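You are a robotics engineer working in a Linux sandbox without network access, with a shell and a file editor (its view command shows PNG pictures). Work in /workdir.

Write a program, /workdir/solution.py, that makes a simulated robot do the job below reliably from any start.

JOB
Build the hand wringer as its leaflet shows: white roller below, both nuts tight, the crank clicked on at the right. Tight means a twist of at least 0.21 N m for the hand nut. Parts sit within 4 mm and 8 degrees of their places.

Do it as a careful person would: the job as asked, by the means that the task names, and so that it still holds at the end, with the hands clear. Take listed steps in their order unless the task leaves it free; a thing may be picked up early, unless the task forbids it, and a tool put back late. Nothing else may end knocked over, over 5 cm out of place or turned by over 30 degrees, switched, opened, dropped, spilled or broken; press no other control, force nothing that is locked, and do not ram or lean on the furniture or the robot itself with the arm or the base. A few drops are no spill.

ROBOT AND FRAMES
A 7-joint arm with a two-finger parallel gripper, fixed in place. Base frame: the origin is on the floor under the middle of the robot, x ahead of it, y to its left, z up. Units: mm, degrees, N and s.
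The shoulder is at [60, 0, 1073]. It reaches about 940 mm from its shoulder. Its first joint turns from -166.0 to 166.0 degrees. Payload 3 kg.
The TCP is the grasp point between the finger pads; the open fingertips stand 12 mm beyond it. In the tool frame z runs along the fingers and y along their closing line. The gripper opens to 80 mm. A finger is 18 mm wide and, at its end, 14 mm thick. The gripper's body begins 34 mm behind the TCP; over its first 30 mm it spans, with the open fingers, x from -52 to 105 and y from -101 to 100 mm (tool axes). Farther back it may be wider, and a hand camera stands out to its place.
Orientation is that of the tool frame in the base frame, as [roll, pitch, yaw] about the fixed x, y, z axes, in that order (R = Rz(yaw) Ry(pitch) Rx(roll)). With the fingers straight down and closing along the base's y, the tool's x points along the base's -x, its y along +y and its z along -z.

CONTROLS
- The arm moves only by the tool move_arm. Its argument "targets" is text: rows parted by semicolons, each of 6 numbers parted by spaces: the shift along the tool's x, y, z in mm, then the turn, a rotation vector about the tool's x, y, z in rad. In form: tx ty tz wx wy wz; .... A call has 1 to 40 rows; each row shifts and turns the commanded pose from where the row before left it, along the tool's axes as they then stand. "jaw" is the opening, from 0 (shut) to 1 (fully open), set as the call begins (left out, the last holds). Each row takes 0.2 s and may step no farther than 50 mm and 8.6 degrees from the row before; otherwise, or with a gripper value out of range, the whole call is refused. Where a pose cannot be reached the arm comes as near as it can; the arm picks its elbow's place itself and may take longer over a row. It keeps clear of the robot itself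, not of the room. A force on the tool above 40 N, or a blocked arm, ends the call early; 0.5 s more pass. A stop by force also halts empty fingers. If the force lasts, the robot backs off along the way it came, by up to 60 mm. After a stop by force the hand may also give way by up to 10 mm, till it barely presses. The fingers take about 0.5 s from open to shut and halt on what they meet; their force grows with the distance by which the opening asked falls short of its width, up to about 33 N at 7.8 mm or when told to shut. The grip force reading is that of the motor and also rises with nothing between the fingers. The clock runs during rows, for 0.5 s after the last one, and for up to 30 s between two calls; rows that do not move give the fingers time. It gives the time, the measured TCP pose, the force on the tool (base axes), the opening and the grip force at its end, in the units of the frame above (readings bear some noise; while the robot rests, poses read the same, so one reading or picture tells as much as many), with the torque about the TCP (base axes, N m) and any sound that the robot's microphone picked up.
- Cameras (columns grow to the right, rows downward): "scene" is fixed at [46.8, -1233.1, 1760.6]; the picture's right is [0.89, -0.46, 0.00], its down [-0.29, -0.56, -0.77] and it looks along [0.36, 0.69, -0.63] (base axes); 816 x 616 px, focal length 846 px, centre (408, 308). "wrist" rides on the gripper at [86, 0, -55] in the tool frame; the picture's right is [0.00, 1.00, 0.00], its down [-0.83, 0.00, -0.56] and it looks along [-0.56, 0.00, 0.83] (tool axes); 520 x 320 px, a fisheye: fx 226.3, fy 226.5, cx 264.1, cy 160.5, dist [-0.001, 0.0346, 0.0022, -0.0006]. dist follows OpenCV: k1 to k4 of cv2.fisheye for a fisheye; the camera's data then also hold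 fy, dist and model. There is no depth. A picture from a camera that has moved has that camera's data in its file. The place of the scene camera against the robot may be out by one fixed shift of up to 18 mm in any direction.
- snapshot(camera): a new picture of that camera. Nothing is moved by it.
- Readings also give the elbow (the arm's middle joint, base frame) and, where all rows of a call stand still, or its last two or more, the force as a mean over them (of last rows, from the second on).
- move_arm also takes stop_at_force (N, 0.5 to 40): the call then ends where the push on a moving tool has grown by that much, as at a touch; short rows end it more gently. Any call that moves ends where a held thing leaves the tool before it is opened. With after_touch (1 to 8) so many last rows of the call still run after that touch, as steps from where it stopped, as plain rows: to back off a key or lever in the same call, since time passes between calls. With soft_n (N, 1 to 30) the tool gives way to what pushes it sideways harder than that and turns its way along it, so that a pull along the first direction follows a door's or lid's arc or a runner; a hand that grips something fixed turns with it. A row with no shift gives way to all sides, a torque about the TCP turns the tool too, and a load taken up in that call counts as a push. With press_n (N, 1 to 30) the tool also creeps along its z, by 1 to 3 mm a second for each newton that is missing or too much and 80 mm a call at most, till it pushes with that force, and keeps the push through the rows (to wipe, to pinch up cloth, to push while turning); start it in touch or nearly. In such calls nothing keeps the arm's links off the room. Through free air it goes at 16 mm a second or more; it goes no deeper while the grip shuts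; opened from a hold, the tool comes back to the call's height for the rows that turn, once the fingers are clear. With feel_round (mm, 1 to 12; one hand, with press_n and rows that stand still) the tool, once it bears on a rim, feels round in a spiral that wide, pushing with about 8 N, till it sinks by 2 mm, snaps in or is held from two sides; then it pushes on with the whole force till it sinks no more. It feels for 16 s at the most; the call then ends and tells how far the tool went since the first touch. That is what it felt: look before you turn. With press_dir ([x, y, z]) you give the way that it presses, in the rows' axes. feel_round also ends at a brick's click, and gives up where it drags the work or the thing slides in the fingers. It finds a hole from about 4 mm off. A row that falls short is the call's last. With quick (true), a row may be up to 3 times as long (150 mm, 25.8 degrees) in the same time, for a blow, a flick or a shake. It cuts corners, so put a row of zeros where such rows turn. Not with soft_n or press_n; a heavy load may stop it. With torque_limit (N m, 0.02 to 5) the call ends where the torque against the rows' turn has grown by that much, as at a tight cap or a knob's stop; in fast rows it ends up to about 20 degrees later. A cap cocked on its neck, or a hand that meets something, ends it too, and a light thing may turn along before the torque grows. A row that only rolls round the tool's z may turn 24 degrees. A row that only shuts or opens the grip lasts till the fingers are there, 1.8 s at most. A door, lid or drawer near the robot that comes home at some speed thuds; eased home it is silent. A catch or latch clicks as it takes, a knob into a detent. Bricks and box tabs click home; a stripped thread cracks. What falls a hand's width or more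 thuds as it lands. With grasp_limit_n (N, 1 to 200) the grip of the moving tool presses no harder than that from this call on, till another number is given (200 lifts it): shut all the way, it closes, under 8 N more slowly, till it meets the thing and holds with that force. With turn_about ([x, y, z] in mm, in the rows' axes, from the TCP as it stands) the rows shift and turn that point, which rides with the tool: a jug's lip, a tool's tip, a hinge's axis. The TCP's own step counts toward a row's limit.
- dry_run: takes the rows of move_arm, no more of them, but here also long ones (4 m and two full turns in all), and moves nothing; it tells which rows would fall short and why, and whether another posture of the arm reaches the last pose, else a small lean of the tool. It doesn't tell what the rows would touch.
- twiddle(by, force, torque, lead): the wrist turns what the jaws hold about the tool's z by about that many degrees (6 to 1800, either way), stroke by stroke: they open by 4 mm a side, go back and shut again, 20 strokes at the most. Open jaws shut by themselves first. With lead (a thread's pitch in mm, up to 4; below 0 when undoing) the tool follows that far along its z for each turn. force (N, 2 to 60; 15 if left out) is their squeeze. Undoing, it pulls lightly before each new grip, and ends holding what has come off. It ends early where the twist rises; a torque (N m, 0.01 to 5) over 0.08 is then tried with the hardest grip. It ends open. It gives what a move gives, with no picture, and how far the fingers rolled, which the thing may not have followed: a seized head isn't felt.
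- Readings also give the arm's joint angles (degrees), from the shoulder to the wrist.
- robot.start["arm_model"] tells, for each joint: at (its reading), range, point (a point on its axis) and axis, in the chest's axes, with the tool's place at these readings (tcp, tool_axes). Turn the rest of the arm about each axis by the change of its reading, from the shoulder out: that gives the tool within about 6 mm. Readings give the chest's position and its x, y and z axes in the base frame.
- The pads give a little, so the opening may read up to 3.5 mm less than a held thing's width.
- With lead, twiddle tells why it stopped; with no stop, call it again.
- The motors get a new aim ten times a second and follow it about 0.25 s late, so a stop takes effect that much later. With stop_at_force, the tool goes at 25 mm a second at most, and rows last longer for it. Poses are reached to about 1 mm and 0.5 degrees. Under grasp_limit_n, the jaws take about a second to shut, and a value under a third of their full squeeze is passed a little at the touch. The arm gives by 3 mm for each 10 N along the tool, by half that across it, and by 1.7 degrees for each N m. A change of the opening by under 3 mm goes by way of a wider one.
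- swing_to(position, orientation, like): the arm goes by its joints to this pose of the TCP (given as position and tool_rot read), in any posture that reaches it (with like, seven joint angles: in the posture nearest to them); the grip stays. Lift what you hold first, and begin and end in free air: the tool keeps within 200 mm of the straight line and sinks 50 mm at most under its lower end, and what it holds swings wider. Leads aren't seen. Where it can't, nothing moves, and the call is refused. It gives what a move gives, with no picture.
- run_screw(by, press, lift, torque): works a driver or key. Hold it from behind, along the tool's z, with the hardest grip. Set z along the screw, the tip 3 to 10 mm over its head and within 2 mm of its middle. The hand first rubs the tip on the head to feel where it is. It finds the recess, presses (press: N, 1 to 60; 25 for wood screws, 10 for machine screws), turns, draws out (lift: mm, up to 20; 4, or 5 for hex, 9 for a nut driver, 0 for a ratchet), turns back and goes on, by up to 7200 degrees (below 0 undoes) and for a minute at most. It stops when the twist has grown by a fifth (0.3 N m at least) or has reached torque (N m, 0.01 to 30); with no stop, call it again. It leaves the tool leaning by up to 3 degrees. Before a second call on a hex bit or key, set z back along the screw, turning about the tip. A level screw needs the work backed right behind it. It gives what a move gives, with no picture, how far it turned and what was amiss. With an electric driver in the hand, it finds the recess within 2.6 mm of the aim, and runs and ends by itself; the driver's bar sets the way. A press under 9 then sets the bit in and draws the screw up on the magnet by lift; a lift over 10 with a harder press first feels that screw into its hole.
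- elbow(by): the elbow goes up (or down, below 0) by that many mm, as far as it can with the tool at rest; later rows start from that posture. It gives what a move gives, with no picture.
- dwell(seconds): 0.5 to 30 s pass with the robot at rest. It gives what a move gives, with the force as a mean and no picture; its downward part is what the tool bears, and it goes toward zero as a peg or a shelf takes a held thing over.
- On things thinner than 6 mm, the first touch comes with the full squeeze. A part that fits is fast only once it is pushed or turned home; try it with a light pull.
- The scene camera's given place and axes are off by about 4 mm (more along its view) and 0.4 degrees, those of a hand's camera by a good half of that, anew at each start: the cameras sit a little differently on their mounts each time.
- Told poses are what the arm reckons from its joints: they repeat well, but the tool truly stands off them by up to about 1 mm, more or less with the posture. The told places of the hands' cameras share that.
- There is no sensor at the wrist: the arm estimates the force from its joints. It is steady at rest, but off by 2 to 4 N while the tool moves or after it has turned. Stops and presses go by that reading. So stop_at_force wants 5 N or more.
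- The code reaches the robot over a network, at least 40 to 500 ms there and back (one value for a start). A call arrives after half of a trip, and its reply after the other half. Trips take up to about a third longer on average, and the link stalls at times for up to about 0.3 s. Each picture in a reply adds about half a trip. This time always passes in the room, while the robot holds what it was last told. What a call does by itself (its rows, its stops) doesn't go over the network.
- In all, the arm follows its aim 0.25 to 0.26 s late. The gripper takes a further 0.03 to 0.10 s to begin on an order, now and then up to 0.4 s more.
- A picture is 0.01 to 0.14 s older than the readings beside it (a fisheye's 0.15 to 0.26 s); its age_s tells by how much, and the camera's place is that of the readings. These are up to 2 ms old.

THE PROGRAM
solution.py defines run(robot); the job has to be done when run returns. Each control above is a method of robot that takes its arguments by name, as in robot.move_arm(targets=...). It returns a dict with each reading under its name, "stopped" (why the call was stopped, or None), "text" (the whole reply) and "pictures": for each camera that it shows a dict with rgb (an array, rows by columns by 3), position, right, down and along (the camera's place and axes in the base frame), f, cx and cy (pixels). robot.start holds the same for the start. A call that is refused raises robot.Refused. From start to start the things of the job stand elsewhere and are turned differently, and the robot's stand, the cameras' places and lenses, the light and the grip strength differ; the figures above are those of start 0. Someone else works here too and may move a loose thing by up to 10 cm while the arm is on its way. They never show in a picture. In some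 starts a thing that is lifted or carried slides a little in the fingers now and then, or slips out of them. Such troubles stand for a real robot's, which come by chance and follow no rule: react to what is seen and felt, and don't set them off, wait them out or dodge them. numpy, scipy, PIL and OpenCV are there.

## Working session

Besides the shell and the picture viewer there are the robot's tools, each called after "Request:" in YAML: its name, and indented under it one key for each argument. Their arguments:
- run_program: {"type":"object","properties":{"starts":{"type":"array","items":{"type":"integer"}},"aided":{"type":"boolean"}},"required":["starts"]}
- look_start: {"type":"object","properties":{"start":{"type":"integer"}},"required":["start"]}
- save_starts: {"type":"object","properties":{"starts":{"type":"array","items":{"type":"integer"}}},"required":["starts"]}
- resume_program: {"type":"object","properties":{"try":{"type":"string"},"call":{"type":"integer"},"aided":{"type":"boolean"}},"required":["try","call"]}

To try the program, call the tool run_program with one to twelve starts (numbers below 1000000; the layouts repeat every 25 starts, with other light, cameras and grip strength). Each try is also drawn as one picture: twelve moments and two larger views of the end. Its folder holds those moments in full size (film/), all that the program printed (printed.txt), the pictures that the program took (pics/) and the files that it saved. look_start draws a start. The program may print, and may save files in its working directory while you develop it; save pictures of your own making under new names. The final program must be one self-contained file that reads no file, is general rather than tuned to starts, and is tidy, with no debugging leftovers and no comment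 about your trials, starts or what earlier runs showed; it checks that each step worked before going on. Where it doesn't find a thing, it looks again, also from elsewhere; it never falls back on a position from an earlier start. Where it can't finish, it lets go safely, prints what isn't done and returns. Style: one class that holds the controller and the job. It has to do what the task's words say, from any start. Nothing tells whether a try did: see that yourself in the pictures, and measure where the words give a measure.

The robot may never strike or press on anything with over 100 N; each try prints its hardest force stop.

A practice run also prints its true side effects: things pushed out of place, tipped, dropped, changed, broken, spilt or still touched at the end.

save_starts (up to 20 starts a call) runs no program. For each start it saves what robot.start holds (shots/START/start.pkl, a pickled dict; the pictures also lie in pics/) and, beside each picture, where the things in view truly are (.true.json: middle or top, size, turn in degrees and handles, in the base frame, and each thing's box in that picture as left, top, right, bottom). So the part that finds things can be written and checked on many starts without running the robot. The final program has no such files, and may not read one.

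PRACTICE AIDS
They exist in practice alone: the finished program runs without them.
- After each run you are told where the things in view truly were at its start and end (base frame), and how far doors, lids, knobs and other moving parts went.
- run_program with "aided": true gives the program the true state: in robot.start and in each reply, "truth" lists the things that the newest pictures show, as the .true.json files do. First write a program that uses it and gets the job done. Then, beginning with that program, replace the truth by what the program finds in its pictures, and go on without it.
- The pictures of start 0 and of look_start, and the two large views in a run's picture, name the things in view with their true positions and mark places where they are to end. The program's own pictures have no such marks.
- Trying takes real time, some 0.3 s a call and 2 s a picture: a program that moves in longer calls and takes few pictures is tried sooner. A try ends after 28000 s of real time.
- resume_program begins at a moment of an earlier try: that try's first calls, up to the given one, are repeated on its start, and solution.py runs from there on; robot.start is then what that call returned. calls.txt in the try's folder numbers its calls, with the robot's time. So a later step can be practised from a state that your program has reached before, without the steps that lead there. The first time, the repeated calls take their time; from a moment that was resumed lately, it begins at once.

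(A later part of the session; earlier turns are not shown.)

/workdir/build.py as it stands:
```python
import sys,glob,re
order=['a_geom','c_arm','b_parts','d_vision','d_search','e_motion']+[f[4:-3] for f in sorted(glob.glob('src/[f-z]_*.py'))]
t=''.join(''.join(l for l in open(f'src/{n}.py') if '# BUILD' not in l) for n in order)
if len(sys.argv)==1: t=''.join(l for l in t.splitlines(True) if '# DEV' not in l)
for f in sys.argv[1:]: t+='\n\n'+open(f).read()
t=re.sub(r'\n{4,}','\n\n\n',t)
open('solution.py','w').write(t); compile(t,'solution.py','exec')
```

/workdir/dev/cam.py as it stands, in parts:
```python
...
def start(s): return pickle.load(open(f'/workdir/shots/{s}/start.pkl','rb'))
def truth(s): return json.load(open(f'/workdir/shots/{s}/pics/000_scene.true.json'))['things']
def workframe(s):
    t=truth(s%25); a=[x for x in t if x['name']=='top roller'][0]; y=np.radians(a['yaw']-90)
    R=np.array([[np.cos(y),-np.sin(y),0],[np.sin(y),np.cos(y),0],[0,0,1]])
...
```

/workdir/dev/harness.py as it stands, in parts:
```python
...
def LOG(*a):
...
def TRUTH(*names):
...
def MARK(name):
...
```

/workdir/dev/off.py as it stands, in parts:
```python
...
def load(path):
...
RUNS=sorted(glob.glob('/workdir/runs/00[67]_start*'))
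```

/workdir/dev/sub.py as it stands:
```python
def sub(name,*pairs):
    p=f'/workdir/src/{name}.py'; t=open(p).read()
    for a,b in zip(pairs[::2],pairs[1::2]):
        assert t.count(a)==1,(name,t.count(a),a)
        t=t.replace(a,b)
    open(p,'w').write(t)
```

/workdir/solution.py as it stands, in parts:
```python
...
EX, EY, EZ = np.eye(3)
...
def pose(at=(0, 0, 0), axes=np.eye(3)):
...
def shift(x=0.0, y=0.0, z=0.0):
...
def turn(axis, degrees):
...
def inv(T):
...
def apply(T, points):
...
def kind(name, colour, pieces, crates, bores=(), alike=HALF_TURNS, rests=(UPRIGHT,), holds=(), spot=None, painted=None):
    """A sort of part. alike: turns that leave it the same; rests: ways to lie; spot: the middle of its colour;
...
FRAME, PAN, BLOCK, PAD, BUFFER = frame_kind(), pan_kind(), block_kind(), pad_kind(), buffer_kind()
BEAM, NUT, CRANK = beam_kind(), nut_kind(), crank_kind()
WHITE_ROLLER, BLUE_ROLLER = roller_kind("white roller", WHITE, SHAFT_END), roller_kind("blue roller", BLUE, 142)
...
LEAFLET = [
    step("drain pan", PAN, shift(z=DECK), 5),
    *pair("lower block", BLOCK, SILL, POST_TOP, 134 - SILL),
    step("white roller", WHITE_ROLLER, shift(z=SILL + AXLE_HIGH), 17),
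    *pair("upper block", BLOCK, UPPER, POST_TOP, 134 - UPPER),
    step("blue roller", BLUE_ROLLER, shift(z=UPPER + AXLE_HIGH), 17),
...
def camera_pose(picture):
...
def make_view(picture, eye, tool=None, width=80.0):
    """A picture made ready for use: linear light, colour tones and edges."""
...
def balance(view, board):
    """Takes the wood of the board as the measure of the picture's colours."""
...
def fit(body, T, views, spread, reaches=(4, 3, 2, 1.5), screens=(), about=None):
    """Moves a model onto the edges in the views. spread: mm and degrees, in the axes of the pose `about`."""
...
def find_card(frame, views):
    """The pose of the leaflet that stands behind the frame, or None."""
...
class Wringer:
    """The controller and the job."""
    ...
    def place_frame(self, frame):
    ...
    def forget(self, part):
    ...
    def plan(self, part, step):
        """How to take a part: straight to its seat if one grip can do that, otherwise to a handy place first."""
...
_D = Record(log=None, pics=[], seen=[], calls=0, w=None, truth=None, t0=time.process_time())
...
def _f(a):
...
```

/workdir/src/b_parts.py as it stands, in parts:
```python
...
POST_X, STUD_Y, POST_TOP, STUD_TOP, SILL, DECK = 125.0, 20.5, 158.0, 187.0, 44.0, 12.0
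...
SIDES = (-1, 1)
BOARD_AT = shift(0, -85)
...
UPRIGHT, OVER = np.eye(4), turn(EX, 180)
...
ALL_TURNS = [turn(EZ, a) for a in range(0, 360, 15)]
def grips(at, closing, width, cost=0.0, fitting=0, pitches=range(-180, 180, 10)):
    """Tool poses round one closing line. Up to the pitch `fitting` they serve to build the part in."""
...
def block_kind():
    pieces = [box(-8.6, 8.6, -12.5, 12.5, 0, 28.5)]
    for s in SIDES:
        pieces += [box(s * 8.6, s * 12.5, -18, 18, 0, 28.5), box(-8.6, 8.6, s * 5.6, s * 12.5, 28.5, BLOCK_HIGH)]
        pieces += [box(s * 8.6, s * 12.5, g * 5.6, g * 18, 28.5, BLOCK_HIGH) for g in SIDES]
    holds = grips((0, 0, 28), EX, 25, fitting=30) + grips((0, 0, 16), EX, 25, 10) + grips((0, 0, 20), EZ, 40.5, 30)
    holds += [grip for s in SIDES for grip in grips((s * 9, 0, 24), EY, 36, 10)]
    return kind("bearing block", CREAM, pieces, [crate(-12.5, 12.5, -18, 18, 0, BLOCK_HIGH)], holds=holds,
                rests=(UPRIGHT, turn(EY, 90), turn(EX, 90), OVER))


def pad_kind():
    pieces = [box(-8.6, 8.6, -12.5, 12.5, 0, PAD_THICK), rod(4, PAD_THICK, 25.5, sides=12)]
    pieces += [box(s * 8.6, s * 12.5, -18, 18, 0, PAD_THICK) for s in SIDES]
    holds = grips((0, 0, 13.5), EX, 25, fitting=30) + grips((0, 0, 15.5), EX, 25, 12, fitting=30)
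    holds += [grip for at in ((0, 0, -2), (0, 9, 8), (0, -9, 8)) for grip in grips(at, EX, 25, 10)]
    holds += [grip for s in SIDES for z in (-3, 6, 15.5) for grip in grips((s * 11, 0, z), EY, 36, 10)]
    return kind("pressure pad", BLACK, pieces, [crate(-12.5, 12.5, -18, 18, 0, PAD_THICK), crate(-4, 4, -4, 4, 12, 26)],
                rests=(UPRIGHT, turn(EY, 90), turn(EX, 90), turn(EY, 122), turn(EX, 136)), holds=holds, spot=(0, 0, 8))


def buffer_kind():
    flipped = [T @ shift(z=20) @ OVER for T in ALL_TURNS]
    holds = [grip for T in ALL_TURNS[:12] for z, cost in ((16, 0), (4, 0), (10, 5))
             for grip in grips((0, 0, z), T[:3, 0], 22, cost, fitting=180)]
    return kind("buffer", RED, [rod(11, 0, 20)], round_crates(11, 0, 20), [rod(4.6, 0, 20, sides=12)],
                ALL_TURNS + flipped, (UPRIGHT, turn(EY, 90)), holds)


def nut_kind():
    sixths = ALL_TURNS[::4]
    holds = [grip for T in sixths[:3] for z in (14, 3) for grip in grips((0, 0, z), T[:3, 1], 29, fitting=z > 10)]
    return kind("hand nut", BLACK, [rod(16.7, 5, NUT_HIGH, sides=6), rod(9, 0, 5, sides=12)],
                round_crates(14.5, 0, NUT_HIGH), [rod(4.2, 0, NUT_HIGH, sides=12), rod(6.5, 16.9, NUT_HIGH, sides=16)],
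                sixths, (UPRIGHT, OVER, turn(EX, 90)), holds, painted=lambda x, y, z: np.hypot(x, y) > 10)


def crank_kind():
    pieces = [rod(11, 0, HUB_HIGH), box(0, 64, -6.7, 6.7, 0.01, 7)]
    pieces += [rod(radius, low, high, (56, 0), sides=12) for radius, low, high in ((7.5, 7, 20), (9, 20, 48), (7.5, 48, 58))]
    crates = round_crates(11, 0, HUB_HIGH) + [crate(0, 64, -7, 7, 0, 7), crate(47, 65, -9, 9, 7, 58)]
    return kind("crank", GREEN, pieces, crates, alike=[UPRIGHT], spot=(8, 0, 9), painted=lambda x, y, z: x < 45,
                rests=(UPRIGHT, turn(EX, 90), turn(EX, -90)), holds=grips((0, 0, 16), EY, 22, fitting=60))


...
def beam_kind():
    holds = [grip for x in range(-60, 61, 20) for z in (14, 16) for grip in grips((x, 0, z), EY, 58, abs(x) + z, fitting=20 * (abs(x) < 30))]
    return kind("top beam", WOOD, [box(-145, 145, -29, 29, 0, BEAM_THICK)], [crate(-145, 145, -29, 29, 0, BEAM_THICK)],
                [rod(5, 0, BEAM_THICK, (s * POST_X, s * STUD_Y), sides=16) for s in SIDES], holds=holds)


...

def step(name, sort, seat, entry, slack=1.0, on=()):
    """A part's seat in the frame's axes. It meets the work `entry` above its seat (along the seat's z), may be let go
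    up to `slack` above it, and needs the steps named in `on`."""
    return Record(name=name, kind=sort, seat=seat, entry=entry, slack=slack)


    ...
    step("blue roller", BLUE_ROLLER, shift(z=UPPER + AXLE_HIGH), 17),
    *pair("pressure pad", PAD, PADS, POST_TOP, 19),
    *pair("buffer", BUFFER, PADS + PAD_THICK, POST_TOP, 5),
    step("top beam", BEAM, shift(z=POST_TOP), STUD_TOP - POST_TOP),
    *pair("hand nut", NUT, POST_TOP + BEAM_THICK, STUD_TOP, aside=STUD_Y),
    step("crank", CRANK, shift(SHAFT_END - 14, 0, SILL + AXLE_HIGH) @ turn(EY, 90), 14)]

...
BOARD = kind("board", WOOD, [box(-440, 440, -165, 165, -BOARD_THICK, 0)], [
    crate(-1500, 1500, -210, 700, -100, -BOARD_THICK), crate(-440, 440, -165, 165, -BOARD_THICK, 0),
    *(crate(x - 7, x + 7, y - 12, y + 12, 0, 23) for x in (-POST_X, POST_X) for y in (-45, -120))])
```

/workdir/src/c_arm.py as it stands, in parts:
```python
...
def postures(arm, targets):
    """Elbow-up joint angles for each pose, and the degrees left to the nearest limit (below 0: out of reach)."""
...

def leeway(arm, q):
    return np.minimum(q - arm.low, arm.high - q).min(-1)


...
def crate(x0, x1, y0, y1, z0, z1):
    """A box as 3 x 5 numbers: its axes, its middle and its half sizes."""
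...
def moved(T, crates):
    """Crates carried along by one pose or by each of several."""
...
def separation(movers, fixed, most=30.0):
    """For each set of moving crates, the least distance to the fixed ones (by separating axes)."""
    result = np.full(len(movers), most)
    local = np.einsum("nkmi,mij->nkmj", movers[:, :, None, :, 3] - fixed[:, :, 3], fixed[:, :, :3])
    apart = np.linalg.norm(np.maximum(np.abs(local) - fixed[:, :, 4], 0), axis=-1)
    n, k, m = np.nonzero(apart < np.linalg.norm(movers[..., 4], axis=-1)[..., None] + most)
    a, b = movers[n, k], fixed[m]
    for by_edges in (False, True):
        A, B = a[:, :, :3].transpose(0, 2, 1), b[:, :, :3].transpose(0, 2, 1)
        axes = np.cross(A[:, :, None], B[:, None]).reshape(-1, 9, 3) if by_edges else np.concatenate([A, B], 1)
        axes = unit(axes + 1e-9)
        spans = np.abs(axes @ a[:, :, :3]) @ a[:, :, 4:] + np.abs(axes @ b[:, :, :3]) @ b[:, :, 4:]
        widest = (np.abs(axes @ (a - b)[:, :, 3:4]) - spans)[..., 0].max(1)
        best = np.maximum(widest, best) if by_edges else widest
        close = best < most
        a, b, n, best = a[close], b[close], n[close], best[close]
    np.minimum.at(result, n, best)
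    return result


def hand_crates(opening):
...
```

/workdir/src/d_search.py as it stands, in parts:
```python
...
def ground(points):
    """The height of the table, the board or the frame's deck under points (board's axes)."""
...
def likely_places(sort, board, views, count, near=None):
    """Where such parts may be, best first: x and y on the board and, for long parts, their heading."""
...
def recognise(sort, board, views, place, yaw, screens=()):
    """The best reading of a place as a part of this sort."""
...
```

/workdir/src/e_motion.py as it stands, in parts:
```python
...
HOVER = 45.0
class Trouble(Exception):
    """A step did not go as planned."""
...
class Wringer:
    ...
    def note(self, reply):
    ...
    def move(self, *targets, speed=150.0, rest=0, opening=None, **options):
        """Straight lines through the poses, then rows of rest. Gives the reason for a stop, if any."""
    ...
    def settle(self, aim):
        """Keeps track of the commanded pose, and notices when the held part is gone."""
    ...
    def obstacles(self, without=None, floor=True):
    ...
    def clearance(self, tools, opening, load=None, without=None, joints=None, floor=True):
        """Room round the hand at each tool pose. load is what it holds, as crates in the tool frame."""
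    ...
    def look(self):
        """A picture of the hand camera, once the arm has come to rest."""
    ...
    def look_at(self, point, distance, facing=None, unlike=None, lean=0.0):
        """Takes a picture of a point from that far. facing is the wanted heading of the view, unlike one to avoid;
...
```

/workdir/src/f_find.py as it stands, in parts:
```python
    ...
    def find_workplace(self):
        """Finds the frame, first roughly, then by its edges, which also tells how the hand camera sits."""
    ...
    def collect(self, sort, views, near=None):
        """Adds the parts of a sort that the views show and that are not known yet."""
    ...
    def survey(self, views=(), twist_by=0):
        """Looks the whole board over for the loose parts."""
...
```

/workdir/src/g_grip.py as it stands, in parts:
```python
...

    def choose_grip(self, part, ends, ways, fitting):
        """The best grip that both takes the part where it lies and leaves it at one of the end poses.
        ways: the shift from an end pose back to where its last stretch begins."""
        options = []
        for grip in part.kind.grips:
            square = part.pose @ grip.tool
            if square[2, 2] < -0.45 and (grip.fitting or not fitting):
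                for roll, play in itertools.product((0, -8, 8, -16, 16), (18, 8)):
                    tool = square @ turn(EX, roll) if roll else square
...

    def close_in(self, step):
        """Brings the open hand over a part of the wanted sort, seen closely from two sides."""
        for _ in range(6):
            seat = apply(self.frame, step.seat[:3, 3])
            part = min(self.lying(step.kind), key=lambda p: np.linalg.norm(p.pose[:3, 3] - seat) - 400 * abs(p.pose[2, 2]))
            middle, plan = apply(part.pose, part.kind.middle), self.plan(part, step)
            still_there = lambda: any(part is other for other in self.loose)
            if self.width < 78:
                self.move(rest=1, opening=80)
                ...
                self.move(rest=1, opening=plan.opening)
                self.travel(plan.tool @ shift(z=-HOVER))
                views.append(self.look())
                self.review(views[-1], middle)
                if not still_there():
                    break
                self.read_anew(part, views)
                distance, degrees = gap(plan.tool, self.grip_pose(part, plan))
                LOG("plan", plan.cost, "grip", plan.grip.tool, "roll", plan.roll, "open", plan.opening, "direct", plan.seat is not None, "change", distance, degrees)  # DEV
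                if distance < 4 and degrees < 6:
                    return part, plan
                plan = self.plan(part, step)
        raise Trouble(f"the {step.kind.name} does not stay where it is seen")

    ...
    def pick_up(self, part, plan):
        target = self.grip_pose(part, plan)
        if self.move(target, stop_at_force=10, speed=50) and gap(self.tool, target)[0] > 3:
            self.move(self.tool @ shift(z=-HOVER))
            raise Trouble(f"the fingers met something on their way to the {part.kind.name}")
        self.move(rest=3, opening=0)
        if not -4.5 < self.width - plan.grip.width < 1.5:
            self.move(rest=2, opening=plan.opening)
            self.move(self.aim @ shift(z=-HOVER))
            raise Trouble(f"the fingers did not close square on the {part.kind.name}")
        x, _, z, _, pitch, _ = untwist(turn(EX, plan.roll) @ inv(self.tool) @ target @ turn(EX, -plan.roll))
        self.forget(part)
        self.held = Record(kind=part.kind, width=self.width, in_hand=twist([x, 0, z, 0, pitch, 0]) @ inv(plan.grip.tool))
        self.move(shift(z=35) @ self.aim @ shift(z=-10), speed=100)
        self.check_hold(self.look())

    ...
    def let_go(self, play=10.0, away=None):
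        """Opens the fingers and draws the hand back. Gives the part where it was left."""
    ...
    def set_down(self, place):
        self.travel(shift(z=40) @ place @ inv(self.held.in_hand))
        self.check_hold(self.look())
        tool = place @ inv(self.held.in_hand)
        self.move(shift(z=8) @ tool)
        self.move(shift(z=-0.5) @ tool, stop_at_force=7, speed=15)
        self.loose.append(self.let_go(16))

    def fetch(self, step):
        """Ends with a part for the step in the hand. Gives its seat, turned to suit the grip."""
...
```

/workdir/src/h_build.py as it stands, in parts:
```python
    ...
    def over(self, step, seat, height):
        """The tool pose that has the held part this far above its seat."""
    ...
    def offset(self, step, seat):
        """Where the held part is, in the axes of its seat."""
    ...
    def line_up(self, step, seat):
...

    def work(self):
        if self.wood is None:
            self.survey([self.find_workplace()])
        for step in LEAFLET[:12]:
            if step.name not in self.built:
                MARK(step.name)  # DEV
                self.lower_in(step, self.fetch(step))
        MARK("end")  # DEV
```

```bash
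cd /workdir/dev && cat > p1.py <<'EOF'
import sys; sys.path.insert(0,'/workdir')
import solution as S
from solution import *
import cam as C
K={'drain pan':PAN,'bearing block':BLOCK,'pressure pad':PAD,'buffer':BUFFER,'top beam':BEAM,'hand nut':NUT,'crank':CRANK,'drive roller':WHITE_ROLLER,'top roller':BLUE_ROLLER}
S._D.log=open('/dev/null','w')
def world(n):
    st=C.start(n); w=Wringer(Record(start=st)); S._D.w=w; o,R=C.workframe(n); w.place_frame(pose(o,R))
    p=st['pictures']['scene']; v=make_view(p,camera_pose(p)); F=fit(FRAME.body,w.frame,[v],(10,10,10,.1,.1,1),(10,8,5,3,2)); v.eye=w.frame@inv(F)@v.eye
    w.card=find_card(w.frame,[balance(v,w.board)])
    if w.card is None: w.card=w.frame@shift(20,120,-7)@turn(EX,-30)
    for t in C.truth(n):
        k=K.get(t['name'])
        if not k: continue
        T=turn(EZ,t['yaw']); c=apply(inv(w.board),t['centre'])[:2]
        if 'roller' in t['name']: T=T@turn(EZ,-90)
        elif t['tilt']>80: T=T@turn(EY,90)
        elif t['tilt']:
            b=np.abs(c)-(440,165); out=w.board[:3,b.argmax()]*np.sign(c[b.argmax()]); T=turn(np.cross(EZ,out),t['tilt'])@T
        w.loose.append(Record(kind=k,pose=pose(t['centre'])@T@pose(-k.middle),tipped=0<t['tilt']<80,score=.4))
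    return w
def one(n):
    w=world(n); out=f'{n}:'
    for step in LEAFLET:
        parts=[p for p in w.loose if p.kind is step.kind]
        if parts:
            part=parts[0]; out+=' '+step.kind.name.split()[-1][:3]; t0=time.time()
            for i in range(3):
                try: plan=w.plan(part,step)
                except Trouble as e: out+=' FAIL'+S._f(inv(w.frame)@part.pose); break
                out+=f'{plan.cost:.0f}'+(f'r{plan.roll}' if plan.roll else '')
                if plan.seat is not None: break
                out+='>'; part.pose=plan.end
            if time.time()-t0>4: out+=f'({time.time()-t0:.0f}s)'
            w.forget(part)
        w.built[step.name]=Record(kind=step.kind,pose=w.frame@step.seat)
    return out
if __name__=='__main__':
    import multiprocessing as mp
    cv2.setNumThreads(1)
    with mp.Pool(2) as P:
        for o in P.imap(one,[int(a) for a in sys.argv[1:]] or range(25)): print(o,flush=True)
EOF
export OMP_NUM_THREADS=1 OPENBLAS_NUM_THREADS=1; time python p1.py
```

```text
0: pan5 blo1 blo31 rol12 blo0 blo7 rol7 pad15 pad33>13 buf20 buf50 bea91r8 nut FAIL[225.0 60.0 -0.50 0.00 0.00 173.0] nut20 cra46
1: pan7 blo0 blo6 rol18 blo0 blo0 rol12 pad27 pad24 buf10 buf19 bea14 nut FAIL[217.1 60.2 -0.50 0.00 0.00 -23.0] nut20 cra41
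2: pan5 blo0 blo50 rol12 blo0 blo0 rol5 pad73r-16 pad54 buf11 buf20 bea19 nut46 nut20 cra0>36
3: pan20 blo0 blo24 rol20 blo22 blo0 rol8 pad39 pad13 buf10 buf10 bea FAIL[478.0 -86.0 -12.0 0.00 0.00 92.0] nut FAIL[214.0 0.00 -0.50 0.00 0.00 -76.0] nut20 cra1>36
4: pan7 blo30>10>10> blo4 rol12 blo0 blo0 rol2 pad13 pad13 buf18 buf10 bea14 nut20 nut20 cra0>47
5: pan46 blo8 blo32 rol12 blo0 blo10 rol1 pad79 pad36 buf10 buf54 bea FAIL[455.5 -108.0 -0.98 0.83 -3.91 168.0] nut FAIL[184.0 3.00 -0.50 0.00 0.00 -24.0] nut FAIL[303.0 45.0 -0.50 0.00 0.00 21.0] cra FAIL[238.1 -49.6 0.00 0.00 0.00 -124.0]
6: pan FAIL[-343.0 65.0 0.60 0.00 0.00 -130.0] blo0 blo0 rol20 blo10 blo0 rol4 pad13 pad22 buf FAIL[-188.3 -273.8 -2.00 167.0 90.0 0.00](6s) buf10 bea14 nut FAIL[179.0 -10.0 -0.50 0.00 0.00 95.0] nut20 cra8>47
7: pan5 blo59r8 blo0 rol12 blo8 blo10>10>10> rol4 pad18 pad13 buf10 buf10 bea43r8 nut27 nut20 cra36
8: pan20 blo5 blo20 rol12 blo0 blo0 rol4 pad13 pad13 buf10 buf20 bea14 nut46 nut20 cra39
9: pan8 blo0 blo0 rol20 blo0 blo0 rol12 pad43 pad47r-8>13 buf FAIL[-175.4 -275.9 -2.00 7.00 90.0 0.00](5s) buf10 bea16 nut FAIL[181.7 -2.06 -0.50 0.00 0.00 -20.0] nut20 cra8>36
10: pan5 blo0 blo35r-8 rol17 blo0 blo0 rol12 pad13 pad50 buf10 buf14 bea38 nut41 nut20 cra39
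11: pan5 blo16 blo0 rol20 blo6 blo0 rol8 pad13 pad13 buf10 buf10 bea14 nut FAIL[183.0 -8.00 -0.50 0.00 0.00 90.0] nut20 cra26>36
12: pan8 blo12 blo33r-8>10>10> rol19 blo0 blo0 rol17 pad13 pad43r8 buf21 buf37 bea18 nut FAIL[205.8 55.9 -0.50 0.00 0.00 -155.0] nut48 cra60
13: pan5 blo0 blo0 rol12 blo3 blo0 rol7 pad23 pad31 buf20 buf13 bea31 nut48 nut20 cra36
14: pan5 blo16 blo0 rol12 blo0 blo0 rol4 pad14 pad13 buf FAIL[-467.6 -154.2 -2.00 -85.0 90.0 0.00](5s) buf FAIL[-469.0 -226.8 -2.00 89.0 90.0 0.00](6s) bea16 nut FAIL[194.5 19.2 -0.50 0.00 0.00 -87.0] nut20 cra36
15: pan5 blo0 blo39r8>55>7 rol12 blo8 blo8 rol2 pad13 pad15>10>10>(4s) buf14 buf10 bea14 nut FAIL[229.8 60.2 -0.50 0.00 0.00 16.0] nut36 cra3>0>0>
16: pan5 blo33r-8>10>10> blo0 rol12 blo0 blo0 rol3 pad13 pad13 buf13 buf20 bea14 nut20 nut35 cra36
17: pan5 blo0 blo0 rol12 blo48r16 blo0 rol0 pad40 pad13 buf12 buf18 bea FAIL[392.4 -58.6 0.00 0.00 0.00 -94.0] nut FAIL[205.1 -36.7 -0.50 0.00 0.00 155.0] nut FAIL[295.6 -21.2 -0.50 0.00 0.00 87.0] cra0>0>0>
18: pan5 blo0 blo0 rol12 blo0 blo0 rol4 pad23>13 pad13 buf10 buf10 bea FAIL[478.7 -36.0 -12.0 0.00 0.00 93.0] nut FAIL[193.7 59.5 -0.50 0.00 0.00 157.0] nut20 cra36
19: pan5 blo0 blo55 rol12 blo0 blo14 rol4 pad FAIL[-120.9 -266.5 -11.8 0.00 0.00 -90.0] pad13 buf20 buf10 bea16 nut FAIL[219.9 24.8 -0.50 0.00 0.00 0.00] nut20 cra48
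20: pan5 blo6 blo1 rol12 blo0 blo0 rol2 pad13 pad23 buf FAIL[-463.0 -195.0 -2.00 -90.0 90.0 0.00](6s) buf10 bea98r16 nut FAIL[189.0 49.0 -0.50 0.00 0.00 -104.0] nut FAIL[295.0 55.0 -0.50 0.00 0.00 -171.0] cra8>36
21: pan25 blo0 blo4 rol12 blo0 blo9 rol3 pad10>13 pad49r8>13 buf10 buf10 bea16 nut FAIL[233.3 39.7 -0.50 0.00 0.00 95.0] nut20 cra0>36
22: pan5 blo0 blo0 rol12 blo37r-8 blo0 rol0 pad FAIL[-178.2 2.89 0.25 0.00 0.00 148.0] pad28 buf10 buf15 bea FAIL[478.7 -79.1 -3.96 -5.71 1.85 -72.1] nut28 nut FAIL[269.4 53.1 -0.50 0.00 0.00 38.0] cra0>0>0>
23: pan13 blo0 blo0 rol12 blo0 blo0 rol4 pad46 pad13 buf10 buf10 bea14 nut FAIL[192.3 21.3 -0.50 0.00 0.00 -78.0] nut20 cra53
24: pan5 blo0 blo32 rol14 blo0 blo8 rol8 pad15 pad24 buf23 buf17 bea FAIL[444.0 -12.0 -0.96 4.98 -3.35 123.9] nut FAIL[190.2 43.2 -0.50 0.00 0.00 25.0] nut20 cra36
multiprocessing/pool.py:125: UserWarning: Gimbal lock detected. Setting third angle to zero since it is not possible to uniquely determine all angles.
  result = (True, func(*args, **kwds))
multiprocessing/pool.py:125: UserWarning: Gimbal lock detected. Setting third angle to zero since it is not possible to uniquely determine all angles.
  result = (True, func(*args, **kwds))

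real	1m17.475s
user	2m21.458s
sys	0m5.596s
```

```bash
cd /workdir/dev && python - <<'EOF'
from sub import sub
t=open('../src/g_grip.py').read()
a=t.index('    def choose_grip('); b=t.index('    def close_in(')
t=t[:a]+'''    def ways_to_grip(self, part, fitting):
        """Grips on a lying part, raised till the fingers clear the ground. Some come at it askew: closing squares it."""
        skews = [(UPRIGHT, 0)] + [(turn(EX, a), 2.5 * abs(a)) for a in (-8, 8, -16, 16)]
        skews += [(turn(EZ, a), 1.5 * abs(a)) for a in (-10, 10, -20, 20) if part.kind in (BLOCK, PAD, NUT)]
        options = []
        for grip in part.kind.grips:
            square = part.pose @ grip.tool
            if square[2, 2] < -0.45 and abs(square[2, 1]) < 0.62 and (grip.fitting or not fitting):
                options += [Record(tool=square @ skew, skew=skew, width=grip.width, opening=min(80, grip.width + play),
                                   cost=grip.cost + extra + 12 * (play < 10)) for skew, extra in skews for play in (18, 8)]
        tips = np.array(list(itertools.product((-9, 9), (-14, -1e-6, 1e-6, 14), (12,))))
        usable = []
        for option in options:
            sweep = np.concatenate([tips + np.sign(tips) * (0, width / 2, 0) for width in (option.width, option.opening)])
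            sweep = apply(inv(self.board) @ option.tool, sweep)
            lift = max(0.0, (ground(sweep) + 1.3 - sweep[:, 2]).max())
            if lift < 5.5:
                option.tool = option.tool @ pose(lift * option.tool[2, :3] * (1, 0, 1) / (1 - option.tool[2, 1] ** 2))
                option.hold = inv(part.pose) @ option.tool @ option.skew.T
                option.cost += 2 * lift + slant(option.tool)
                usable.append(option)
        return sorted(usable, key=lambda option: option.cost)

    def choose_grip(self, part, options, ends, back):
        """The best grip that both takes the part where it lies and leaves it at one of the ends (pose, cost).
        back: the shift from an end to where the last straight stretch begins."""
        extra = np.array([cost for _, cost in ends for _ in part.kind.alike])
        ends = np.array([end @ same for end, _ in ends for same in part.kind.alike])
        best, known = Record(cost=np.inf), {}
        for first in range(0, len(options) if len(ends) else 0, 50):
            batch = [option for option in options[first:first + 50] if option.cost < best.cost - 10]
            fresh = [option for option in batch if not hasattr(option, "strain")]
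            for opening in {option.opening for option in fresh}:
                some = [option for option in fresh if option.opening == opening]
                tools = np.array([option.tool for option in some])
                for option, strain in zip(some, self.strain(tools, tools @ shift(z=-HOVER), opening, part)):
                    option.strain = strain
            for option in sorted(batch, key=lambda option: option.cost + option.strain):
                tools = ends @ option.hold
                costs = option.cost + option.strain + extra + slant(tools)
                tried = [e for e in np.argsort(costs) if costs[e] < best.cost - 5]
                keys = {e: (option.width, *np.round(tools[e, :3] * (50, 50, 50, 1) + 0.01).ravel()) for e in tried}
                new = dict(itertools.islice({key: tools[e] for e, key in keys.items() if key not in known}.items(), 150))
                if new:
                    poses = np.array(list(new.values()))
                    known.update(zip(new, self.strain(poses, pose(back) @ poses, option.width + 8, part)))
                for e, key in keys.items():
                    if costs[e] + known.get(key, np.inf) < best.cost:
                        best = Record(**{**vars(option), "cost": costs[e] + known[key], "end": ends[e], "seat": None})
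        return best if best.cost < np.inf else None

    def plan_direct(self, part, step):
        seat, rolls = self.frame @ step.seat, range(-60, 61, 20) if part.kind is CRANK else (0,)
        ends = [(seat @ shift(z=step.slack) @ turn(EZ, roll), 0.5 * abs(roll)) for roll in rolls]
        plan = self.choose_grip(part, self.ways_to_grip(part, True), ends, seat[:3, 2] * (step.entry - step.slack + 12))
        if plan:
            plan.seat = inv(self.frame) @ pose(-step.slack * seat[:3, 2]) @ plan.end
        return plan

    def plan_aside(self, part):
        """Takes a part to a free place on the board, standing it up if that can be done."""
        sort, options, fixed = part.kind, self.ways_to_grip(part, False), self.obstacles(part, floor=False)
        spots = np.array([self.board @ shift(*spot) for spot in np.mgrid[-400:401:40, -120:121:40].reshape(2, -1).T])
        room = separation(moved(spots, [crate(-1, 1, -1, 1, 0, 150)]), fixed, 80)
        room += 0.5 * separation(moved(spots, [crate(-1, 1, -1, 1, 0, 150)]), moved(self.frame, FRAME.crates), 150)
        reach = np.linalg.norm((spots[:, :3, 3] - self.arm.points[1])[:, :2], axis=1)
        spots = spots[np.argsort(0.25 * np.abs(reach - 560) + 0.04 * np.linalg.norm(spots[:, :3, 3] - part.pose[:3, 3], axis=1) - room)]
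        leans = [(UPRIGHT, 0)]
        if abs(part.pose[2, 2]) < 0.6 or part.pose[2, 2] < 0 and sort is not BUFFER:
            leans += [(turn(axis, a), abs(a)) for axis in (EX, EY) for a in (-20, -10, 10, 20)]
        for rest, some in itertools.product(sort.rests, (spots[:2], spots[2:8], spots[8:24:2])):
            ends = []
            for spot, yaw, (lean, cost) in itertools.product(some, range(0, 360, 30), leans):
                T = turn(EZ, yaw) @ lean @ rest
                ends.append((spot @ shift(z=-apply(T, sort.body.corners)[:, 2].min()) @ T, cost))
            space = separation(moved(np.array([end for end, _ in ends]), sort.crates), fixed)
            plan = self.choose_grip(part, options, [(end, cost + 30 - free) for (end, cost), free in zip(ends, space) if free > 12], 40 * EZ)
            if plan:
                return plan
        return None

    def plan(self, part, step):
        """How to take a part: straight to its seat if one good grip can do that, otherwise to a handy place first."""
        direct = self.plan_direct(part, step) if step else None
        aside = None if direct and direct.cost < step.easy else self.plan_aside(part)
        if direct and (not aside or getattr(part, "handy", False) or direct.cost < aside.cost + step.easy - 15):
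            return direct
        if not aside:
            raise Trouble(f"the {part.kind.name} cannot be gripped where it lies")
        return aside

    def grip_pose(self, part, plan):
        return part.pose @ plan.hold @ plan.skew

'''+t[b:]
open('../src/g_grip.py','w').write(t)
sub('g_grip','"grip", plan.grip.tool, "roll", plan.roll,','"grip", plan.hold, "skew", plan.skew,','self.width - plan.grip.width','self.width - plan.width',
'turn(EX, plan.roll) @ inv(self.tool) @ target @ turn(EX, -plan.roll)','plan.skew @ inv(self.tool) @ target @ plan.skew.T','inv(plan.grip.tool)','inv(plan.hold)')
sub('c_arm','def leeway(','''def slant(tools):
    """What it costs that the fingers do not point straight down."""
    return np.where(tools[..., 2, 2] < -0.3, 0.4 * np.degrees(np.arccos(np.clip(-tools[..., 2, 2], -1, 1))), np.inf)


def leeway(''')
sub('b_parts','''grips((s * 9, 0, 24), EY, 36, 10)]''','''grips((s * 9, 0, 28), EY, 36, 10)]''',
'''    holds = grips((0, 0, 13.5), EX, 25, fitting=30) + grips((0, 0, 15.5), EX, 25, 12, fitting=30)
    holds += [grip for at in ((0, 0, -2), (0, 9, 8), (0, -9, 8)) for grip in grips(at, EX, 25, 10)]
    holds += [grip for s in SIDES for z in (-3, 6, 15.5) for grip in grips((s * 11, 0, z), EY, 36, 10)]
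''','''    holds = grips((0, 0, 12), EX, 25, fitting=30)
    holds += [grip for at in ((0, 0, 0), (0, 9, 8), (0, -9, 8)) for grip in grips(at, EX, 25, 10)]
    holds += [grip for s in SIDES for z in (4, 11) for grip in grips((s * 11, 0, z), EY, 36, 10)]
    holds += [grip for T in ALL_TURNS[:12] for grip in grips((0, 0, 27), T[:3, 0], 8, 25, pitches=range(-30, 31, 10))]
''',
'((16, 0), (4, 0), (10, 5))','((17, 0), (3, 0), (10, 5))',
'fitting=180)]\n    return kind("buffer"','fitting=180)]\n    return kind("buffer"',
'for z in (14, 3) for grip in grips((0, 0, z), T[:3, 1], 29, fitting=z > 10)]','for z in (14, 8) for grip in grips((0, 0, z), T[:3, 1], 29, fitting=z > 10)]',
'''range(-60, 61, 20) for z in (14, 16) for grip in grips((x, 0, z), EY, 58, abs(x) + z, fitting=20 * (abs(x) < 30))]''',
'''range(-60, 61, 20) for grip in grips((x, 0, 12), EY, 58, abs(x), fitting=30 * (abs(x) < 30))]''',
'grips((0, 0, 16), EY, 22, fitting=60)','grips((0, 0, 13), EY, 22, fitting=60)',
'def step(name, sort, seat, entry, slack=1.0, on=()):','def step(name, sort, seat, entry, slack=1.0, easy=55):',
'''up to `slack` above it, and needs the steps named in `on`."""''','''up to `slack` above it, and is better gripped anew if the best grip costs more than `easy`."""''',
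'entry=entry, slack=slack)','entry=entry, slack=slack, easy=easy)',
'turn(EY, 90), 14)]','turn(EY, 90), 14, easy=80)]',
'STUD_TOP, aside=STUD_Y)','STUD_TOP, 6, STUD_Y)','PADS, POST_TOP, 19)','PADS, POST_TOP, 21)')
EOF
sed -i "s/(f'r{plan.roll}' if plan.roll else '')/('s' if plan.skew[1,1]<1 else '')/; s/part.pose=plan.end/part.pose=aimed(EZ*np.sign(plan.end[2,2]),plan.end[:3,0],plan.end[:3,3]) if abs(plan.end[2,2])>.9 else plan.end; part.handy=True/; s/^import cam as C/import cam as C, warnings; warnings.simplefilter('ignore')/" p1.py
export OMP_NUM_THREADS=1 OPENBLAS_NUM_THREADS=1; time python p1.py
```

```text
multiprocessing.pool.RemoteTraceback: 
"""
Traceback (most recent call last):
  File "/workdir/dev/p1.py", line 31, in one
    out+=f'{plan.cost:.0f}'+('s' if plan.skew[1,1]<1 else '')
                                    ^^^^^^^^^
AttributeError: 'types.SimpleNamespace' object has no attribute 'skew'
"""

The above exception was the direct cause of the following exception:

Traceback (most recent call last):
  File "/workdir/dev/p1.py", line 42, in <module>
    for o in P.imap(one,[int(a) for a in sys.argv[1:]] or range(25)): print(o,flush=True)
             ~~~~~~^^^^^^^^^^^^^^^^^^^^^^^^^^^^^^^^^^^^^^^^^^^^^^^^^
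AttributeError: 'types.SimpleNamespace' object has no attribute 'skew'

real	0m2.312s
user	0m3.161s
sys	0m0.219s
```

```bash
cd /workdir && python build.py dev/harness.py && cd dev && export OMP_NUM_THREADS=1 OPENBLAS_NUM_THREADS=1; time python p1.py
```

```text
multiprocessing.pool.RemoteTraceback: 
"""
Traceback (most recent call last):
  File "/workdir/dev/p1.py", line 29, in one
    try: plan=w.plan(part,step)
              ~~~~~~^^^^^^^^^^^
  File "/workdir/solution.py", line 1247, in plan
    aside = None if direct and direct.cost < step.easy else self.plan_aside(part)
                                                            ~~~~~~~~~~~~~~~^^^^^^
  File "/workdir/solution.py", line 1227, in plan_aside
    room += 0.5 * separation(moved(spots, [crate(-1, 1, -1, 1, 0, 150)]), moved(self.frame, FRAME.crates), 150)
numpy._core._exceptions._UFuncOutputCastingError: Cannot cast ufunc 'add' output from dtype('float64') to dtype('int64') with casting rule 'same_kind'
"""

The above exception was the direct cause of the following exception:

Traceback (most recent call last):
  File "/workdir/dev/p1.py", line 42, in <module>
    for o in P.imap(one,[int(a) for a in sys.argv[1:]] or range(25)): print(o,flush=True)
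             ~~~~~~^^^^^^^^^^^^^^^^^^^^^^^^^^^^^^^^^^^^^^^^^^^^^^^^^
numpy._core._exceptions._UFuncOutputCastingError: Cannot cast ufunc 'add' output from dtype('float64') to dtype('int64') with casting rule 'same_kind'

real	0m3.094s
user	0m4.909s
sys	0m0.216s
```

```bash
cd /workdir && sed -i 's/np.full(len(movers), most)/np.full(len(movers), float(most))/' src/c_arm.py && python build.py dev/harness.py && cd dev && export OMP_NUM_THREADS=1 OPENBLAS_NUM_THREADS=1; time python p1.py 2>&1 | tail -30
```

```text
0: pan5 blo1 blo31 rol12 blo0 blo7 rol8 pad10 pad76s buf15 buf35s bea81s nut19>0 nut0 cra53
1: pan7 blo0 blo8 rol20 blo0 blo0 rol16 pad22 pad20 buf5 buf13 bea3 nut20>0 nut0 cra47
2: pan5 blo0 blo50 rol12 blo0 blo0 rol8 pad61s pad47s buf6 buf15 bea8 nut26 nut0 cra1>58
3: pan20 blo0 blo24 rol20 blo22 blo0 rol8 pad34s pad7 buf5 buf5 bea FAIL[478.0 -86.0 -12.0 0.00 0.00 92.0] nut40s>0 nut0 cra2>44
4: pan7 blo58>0 blo4 rol12 blo0 blo0 rol2 pad7 pad7 buf13 buf5 bea3 nut0 nut0 cra54
5: pan46 blo8 blo19s rol12 blo0 blo10 rol1 pad42s pad22 buf5 buf35s bea78s nut FAIL[184.0 3.00 -0.50 0.00 0.00 -24.0] nut29>0 cra FAIL[238.1 -49.6 0.00 0.00 0.00 -124.0]
6: pan FAIL[-343.0 65.0 0.60 0.00 0.00 -130.0] blo0 blo0 rol20 blo10 blo0 rol8 pad7 pad20 buf FAIL[-188.3 -273.8 -2.00 167.0 90.0 0.00] buf5 bea3 nut71>0 nut0 cra11>43
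7: pan5 blo57s blo0 rol12 blo8 blo83s>0 rol4 pad12 pad7 buf5 buf5 bea34s nut7 nut0 cra42
8: pan20 blo8 blo18s rol12 blo0 blo0 rol4 pad7 pad7 buf5 buf15 bea3 nut26 nut0 cra45
9: pan8 blo0 blo0 rol20 blo0 blo0 rol16 pad25 pad79s>7 buf FAIL[-175.4 -275.9 -2.00 7.00 90.0 0.00] buf5 bea5 nut68>0 nut0 cra11>42
10: pan5 blo0 blo37 rol20 blo0 blo0 rol16 pad7 pad36 buf5 buf9 bea35 nut21 nut0 cra45
11: pan5 blo16 blo0 rol20 blo6 blo0 rol8 pad7 pad7 buf5 buf5 bea3 nut58>0 nut0 cra23>42
12: pan8 blo12 blo71s>0 rol20 blo0 blo0 rol17 pad7 pad35s buf16 buf34 bea7 nut109s>0 nut23s cra65
13: pan5 blo0 blo0 rol12 blo3 blo0 rol8 pad25 pad19 buf15 buf8 bea22 nut15s nut0 cra43
14: pan5 blo16 blo0 rol12 blo0 blo0 rol8 pad8 pad7 buf FAIL[-467.6 -154.2 -2.00 -85.0 90.0 0.00] buf FAIL[-469.0 -226.8 -2.00 89.0 90.0 0.00] bea3 nut FAIL[194.5 19.2 -0.50 0.00 0.00 -87.0] nut0 cra41
15: pan5 blo0 blo67>0 rol12 blo8 blo8 rol2 pad7 pad58>10 buf9 buf5 bea3 nut56s>0 nut16 cra4>69
16: pan5 blo33s>46>0 blo0 rol12 blo0 blo0 rol3 pad7 pad7 buf8 buf15 bea3 nut0 nut15 cra43
17: pan5 blo0 blo0 rol12 blo49s blo0 rol0 pad38 pad7 buf7 buf13 bea68 nut39s nut20>0 cra1>108s
18: pan5 blo0 blo0 rol12 blo0 blo0 rol8 pad72s pad7 buf5 buf5 bea FAIL[478.7 -36.0 -12.0 0.00 0.00 93.0] nut38>0 nut0 cra43
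19: pan5 blo0 blo42s rol12 blo0 blo14 rol4 pad33>7 pad7 buf15 buf5 bea4 nut31>0 nut0 cra52
20: pan5 blo8 blo1 rol12 blo0 blo0 rol2 pad7 pad13 buf FAIL[-463.0 -195.0 -2.00 -90.0 90.0 0.00] buf5 bea81s nut94s>0 nut20>0 cra53
21: pan25 blo0 blo8 rol12 blo0 blo9 rol3 pad14>7 pad38>7 buf5 buf5 bea2 nut33s nut0 cra1>43
22: pan5 blo0 blo0 rol12 blo37s blo0 rol0 pad50>7 pad22 buf5 buf10 bea97>23 nut8 nut22>0 cra1>54
23: pan13 blo0 blo0 rol12 blo0 blo0 rol8 pad37 pad7 buf5 buf5 bea3 nut61>0 nut0 cra59
24: pan5 blo0 blo32 rol14 blo0 blo8 rol8 pad9 pad17 buf18 buf12 bea FAIL[444.0 -12.0 -0.96 4.98 -3.35 123.9] nut45>0 nut0 cra43
real	0m54.879s
user	1m44.668s
sys	0m1.098s
```

```bash
cd /workdir/dev && cat > p2.py <<'EOF'
from p1 import *
for n,k in ((6,PAN),(24,BEAM),(0,BEAM),(20,BEAM),(5,BEAM),(17,BEAM),(22,BEAM),(3,BEAM),(18,BEAM)):
    w=world(n); part=[p for p in w.loose if p.kind is k][0]
    if k is BEAM: w.loose=[p for p in w.loose if p.kind in (BEAM,NUT,CRANK)]
    print(n,k.name,S._f(inv(w.frame)@part.pose),'shoulder in part',apply(inv(part.pose),w.arm.points[1]),'card',S._f(inv(w.frame)@w.card))
    for p in w.loose:
        q=apply(inv(part.pose),p.pose[:3,3])
        if p is not part and abs(q[0])<150 and abs(q[1])<140: print('   near',p.kind.name,q)
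    O=w.ways_to_grip(part,False)
    if not O: continue
    T=np.array([o.tool for o in O]); q,sp=postures(w.arm,T)
    room=np.array([w.clearance(o.tool,o.opening,without=part,floor=False)[0] for o in O]); fl=np.array([separation(moved(o.tool[None],hand_crates(o.opening)),moved(w.board,BOARD.crates[:2]))[0] for o in O])
    print('  ',len(O),'reach',(sp>3).sum(),'room',(room>.8).sum(),'floor',(fl>.4).sum(),'all',((sp>3)&(room>.8)&(fl>.4)).sum())
    p=w.plan_direct(part,[s for s in LEAFLET if s.kind is k][0])
    if p: print('   ',p.cost,p.strain,S._f(p.hold),S._f(p.skew),p.opening,postures(w.arm,p.tool)[0])
print(C.start(0)['arm_model']['range'])
EOF
python p2.py; cat > g8.py <<'EOF'
from off import *
for n in (6,9,14,20):
    r=load([p for p in RUNS if p.endswith(f'start{n}')][0]); B=r.F@BOARD_AT; sv=[v for v in r.V if v.name=='survey']
    for pl in likely_places(BUFFER,B,sv,2):
        b=recognise(BUFFER,B,sv,*pl); T=inv(r.F)@b.pose; print(n,apply(T,BUFFER.middle),T[:3,2])
EOF
python g8.py
```

```text
6 drain pan [-343.0 65.0 0.60 0.00 0.00 -130.0] shoulder in part [141.71 840.93 330.4 ] card [-8.76 130.6 -5.31 -30.0 0.30 -2.89]
   1080 reach 0 room 875 floor 918 all 0
24 top beam [444.0 -12.0 -0.96 4.98 -3.35 123.9] shoulder in part [-68.3  845.99 264.19] card [-64.0 130.1 -6.91 -30.0 -0.46 -7.15]
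   near hand nut [ 59.12 130.65 -14.39]
   358 reach 4 room 358 floor 344 all 0
0 top beam [446.8 -13.0 -0.89 -9.71 -2.41 -103.8] shoulder in part [ 707.66 -519.34  218.08] card [21.0 117.8 -6.51 -30.2 -0.03 3.73]
   near crank [ 133.94 -121.63  -25.62]
   388 reach 31 room 388 floor 388 all 31
    80.96365746037625 0.0 [20.1 -0.35 14.6 180.0 20.0 0.00] [0.00 0.00 0.00 8.00 0.00 0.00] 76 [[-50.67  75.05   0.    47.6   15.98  45.09 -43.84]]
20 top beam [464.5 -104.0 -1.98 -2.24 3.32 -34.1] shoulder in part [-261.47 -803.72  287.41] card [-40.1 131.7 -1.13 -31.3 -0.11 -9.35]
   near crank [-132.12 -130.17  -10.76]
   429 reach 24 room 429 floor 401 all 19
    80.83758558117377 0.0 [19.7 -1.51 17.3 180.0 -10.00 0.00] [0.00 0.00 0.00 16.0 0.00 0.00] 76 [[ -52.26   75.9     0.     46.64   -2.67   42.32 -107.64]]
5 top beam [455.5 -108.0 -0.98 0.83 -3.91 168.0] shoulder in part [631.67 620.62 280.47] card [63.1 107.4 -0.76 -32.7 -0.15 2.62]
   425 reach 16 room 425 floor 388 all 16
    78.18526479342626 4.595184463590545 [0.18 1.22 16.8 -180.0 -30.0 -180.0] [0.00 0.00 0.00 16.0 0.00 0.00] 76 [[  33.52   81.32    0.     41.94  -14.26   28.32 -127.58]]
17 top beam [392.4 -58.6 0.00 0.00 0.00 -94.0] shoulder in part [ 671.75 -535.05  330.9 ] card [-9.32 125.8 -12.2 -30.0 0.68 -1.06]
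   near hand nut [-30.63 -99.25  -0.5 ]
   near crank [  89.53 -116.66    0.  ]
   172 reach 14 room 172 floor 172 all 14
    68.02028822069613 15.635678529845876 [20.0 0.00 16.2 -180.0 -30.0 -180.0] [0.00 0.00 0.00 0.00 0.00 0.00] 76 [[ -0.37  75.54   0.    49.45  33.75  36.48 114.42]]
22 top beam [478.7 -79.1 -3.96 -5.71 1.85 -72.1] shoulder in part [ 397.33 -758.3   273.81] card [87.3 115.7 -11.6 -29.9 0.52 1.41]
   341 reach 53 room 341 floor 296 all 36
3 top beam [478.0 -86.0 -12.0 0.00 0.00 92.0] shoulder in part [-426.98  323.22  343.  ] card [65.2 93.6 -9.89 -28.9 0.65 -0.80]
   near hand nut [142.54  99.09  11.5 ]
18 top beam [478.7 -36.0 -12.0 0.00 0.00 93.0] shoulder in part [-580.16  498.02  342.9 ] card [-56.4 131.6 0.20 -33.2 0.06 -3.32]
   near hand nut [ 77.2  108.54  11.5 ]
   near crank [-49.92 116.62  12.  ]
[[-164.0, 164.0], [-99.0, 99.0], [-164.0, 164.0], [6.0, 174.0], [-164.0, 164.0], [-33.0, 179.0], [-209.0, 119.0]]
6 [-198.59 -275.61   -1.46] [-0.23  0.97  0.  ]
6 [-204.14  -62.78    9.8 ] [ 0. -0.  1.]
9 [-165.36 -276.64   -1.68] [ 0.11  0.99 -0.  ]
9 [-425.04 -123.78   10.03] [-0. -0.  1.]
14 [-465.96 -143.93   -1.15] [-0.99  0.11 -0.  ]
14 [-467.78 -236.76   -1.1 ] [1.   0.02 0.  ]
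20 [-462.79 -184.24   -0.96] [ 1. -0.  0.]
20 [-397.81 -121.93    9.77] [ 0. -0.  1.]
```

```bash
cd /workdir/dev && python - <<'EOF'
from sub import sub
t=open('../src/g_grip.py').read()
a=t.index('        tips = np.array('); b=t.index('    def choose_grip(')
t=t[:a]+'''        tips = np.array(list(itertools.product((-9, 9), (-14, -0.01, 0.01, 14), (12,))))
        pad, crates, usable = np.mgrid[-6:7:4, 0:1, -4:11:1.5].reshape(3, -1).T, part.kind.crates, []
        for option in options:
            sweep = np.concatenate([tips + np.sign(tips) * (0, width / 2, 0) for width in (option.width, option.opening)])
            sweep = apply(inv(self.board) @ option.tool, sweep)
            lift = max(0.0, (ground(sweep) + 1.3 - sweep[:, 2]).max())
            option.tool = option.tool @ pose(lift * option.tool[2, :3] * (1, 0, 1) / (1 - option.tool[2, 1] ** 2))
            within = inv(part.pose) @ option.tool
            touches = apply(within, pad + np.outer(SIDES, EY)[:, None] * (option.width / 2 - 2.5))
            local = np.einsum("sncj,cjk->snck", touches[:, :, None] - crates[:, :, 3], crates[:, :, :3])
            bearing = (np.abs(local) < crates[:, :, 4]).all(3).any(2).mean(1).min()
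            if lift < 9 and bearing > 0.22:
                option.hold = within @ option.skew.T
                option.cost += lift + 100 * max(0, 0.5 - bearing) + slant(option.tool)
                usable.append(option)
        return sorted(usable, key=lambda option: option.cost)

'''+t[b:]
open('../src/g_grip.py','w').write(t)
sub('b_parts','''fitting=180)]
    return kind("buffer"''','''fitting=180)]
    holds += grips((0, 0, 10), EZ, 20, 20)
    return kind("buffer"''')
t=open('../src/h_build.py').read()
t=t[:t.index('    def work(')]+'''    def screw_on(self, step, seat):
        self.line_up(step, seat)
        MARK("lined")  # DEV
        self.move(self.over(step, seat, 0), stop_at_force=6, speed=10)
        LOG("offset", self.offset(step, seat))  # DEV
        self.move(rest=10, press_n=8, feel_round=2)
        LOG("offset", self.offset(step, seat))  # DEV
        self.look()
        TRUTH("nut", "beam")  # DEV
        held, self.held = self.held, None
        for _ in range(5):
            self.note(self.robot.twiddle(by=1080, lead=1.25, torque=0.3))
            self.settle(self.tool)
            self.look()
            TRUTH("nut", "beam")  # DEV
            if self.reply["stopped"]:
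                break
        self.move(shift(z=50) @ self.aim)
        self.built[step.name] = Record(kind=NUT, pose=self.frame @ step.seat)

    def click_on(self, step, seat):
        self.line_up(step, seat)
        MARK("lined")  # DEV
        along = (-(self.frame @ step.seat)[:3, 2] @ self.tool[:3, :3]).round(3).tolist()
        self.move(self.over(step, seat, -3), stop_at_force=6, speed=10)
        LOG("offset", self.offset(step, seat))  # DEV
        self.move(rest=10, press_n=12, feel_round=3, press_dir=along)
        LOG("offset", self.offset(step, seat))  # DEV
        self.look()
        TRUTH("crank", "drive")  # DEV
        self.let_go()
        self.look()
        TRUTH("crank", "drive")  # DEV

    def work(self):
        if self.wood is None:
            self.survey([self.find_workplace()])
        for step in LEAFLET:
            if step.name not in self.built:
                MARK(step.name)  # DEV
                {"hand nut": self.screw_on, "crank": self.click_on}.get(step.kind.name, self.lower_in)(step, self.fetch(step))
        MARK("end")  # DEV
'''
open('../src/h_build.py','w').write(t)
sub('g_grip','''        self.loose.append(self.let_go(16))
''','''        part = self.let_go(16)
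        self.last_seen[part.kind.name] = part.pose[:3, 3]
        self.collect(part.kind, [self.look_at(part.pose[:3, 3], 170, lean=12)], (part.pose[:3, 3], 50))
''')
EOF
sed -i "s/elif t\['tilt'\]>80: T=T@turn(EY,90)/elif t['tilt']>80: T=T@turn(EX if k is BUFFER else EY,90)/" p1.py
cd .. && python build.py dev/harness.py && cd dev && export OMP_NUM_THREADS=1 OPENBLAS_NUM_THREADS=1; time python p1.py 2>&1 | sed -E 's/ (pan|blo|rol|pad|buf|bea|nut)[0-2]?[0-9]\b([^>]|$)/\2/g; s/ (pan|blo|rol|pad|buf|bea|nut)[0-2]?[0-9]\b([^>]|$)/\2/g'
```

```text
0: blo31 rol8 pad60>5 buf33s bea93s nut17>0 cra50
1: rol20 pad20 bea1 nut18>0 cra44
2: blo50 rol8 pad82s pad46s nut26 cra0>55
3: rol20 pad33s bea FAIL[478.0 -86.0 -12.0 0.00 0.00 92.0] nut35s>0 cra2>41
4: blo62>0 blo0 buf13 nut0 cra50
5: pan46 blo19s rol1 pad52s bea74>1 nut FAIL[184.0 3.00 -0.50 0.00 0.00 -24.0] nut27>0 cra FAIL[238.1 -49.6 0.00 0.00 0.00 -124.0]
6: pan FAIL[-343.0 65.0 0.60 0.00 0.00 -130.0] blo10 pad20 buf46 nut69>0 cra10>39
7: blo57s blo83s>0 buf5 bea45 cra39
8: blo18s rol4 buf15 cra42
9: rol20 pad33 pad92s>5 buf46 nut66>0 cra10>39
10: blo37 rol16 pad37 bea31 cra42
11: rol20 pad6 bea1 nut56>0 cra74s
12: blo64>0 rol17 pad38s buf34 nut99s>0 nut23s cra63
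13: rol12 pad20 bea20 nut15s cra39
14: rol12 pad7 buf61 buf65 nut93s>0 cra39
15: blo62>0 rol2 pad58>10 nut52s>0 cra4>70
16: blo33s>46>0 blo0 buf8 nut15 cra39
17: rol12 blo49s pad37 bea64 nut39s nut18>0 cra0>91s
18: rol12 pad49>5 bea FAIL[478.7 -36.0 -12.0 0.00 0.00 93.0] nut35>0 cra41
19: blo42s rol4 pad54>5 bea3 nut30>0 cra49
20: rol12 pad6 buf52 bea FAIL[464.5 -104.0 -1.98 -2.24 3.32 -34.1] nut95s>0 nut18>0 cra50
21: rol12 pad32>5 pad52>5 nut38s cra0>39
22: rol12 blo37s pad65>5 bea94>20 nut20>0 cra0>50
23: rol12 pad34 bea1 nut57>0 cra56
24: blo32 rol8 buf12 bea FAIL[444.0 -12.0 -0.96 4.98 -3.35 123.9] nut42>0 cra39
real	1m22.332s
user	2m36.305s
sys	0m1.160s
```

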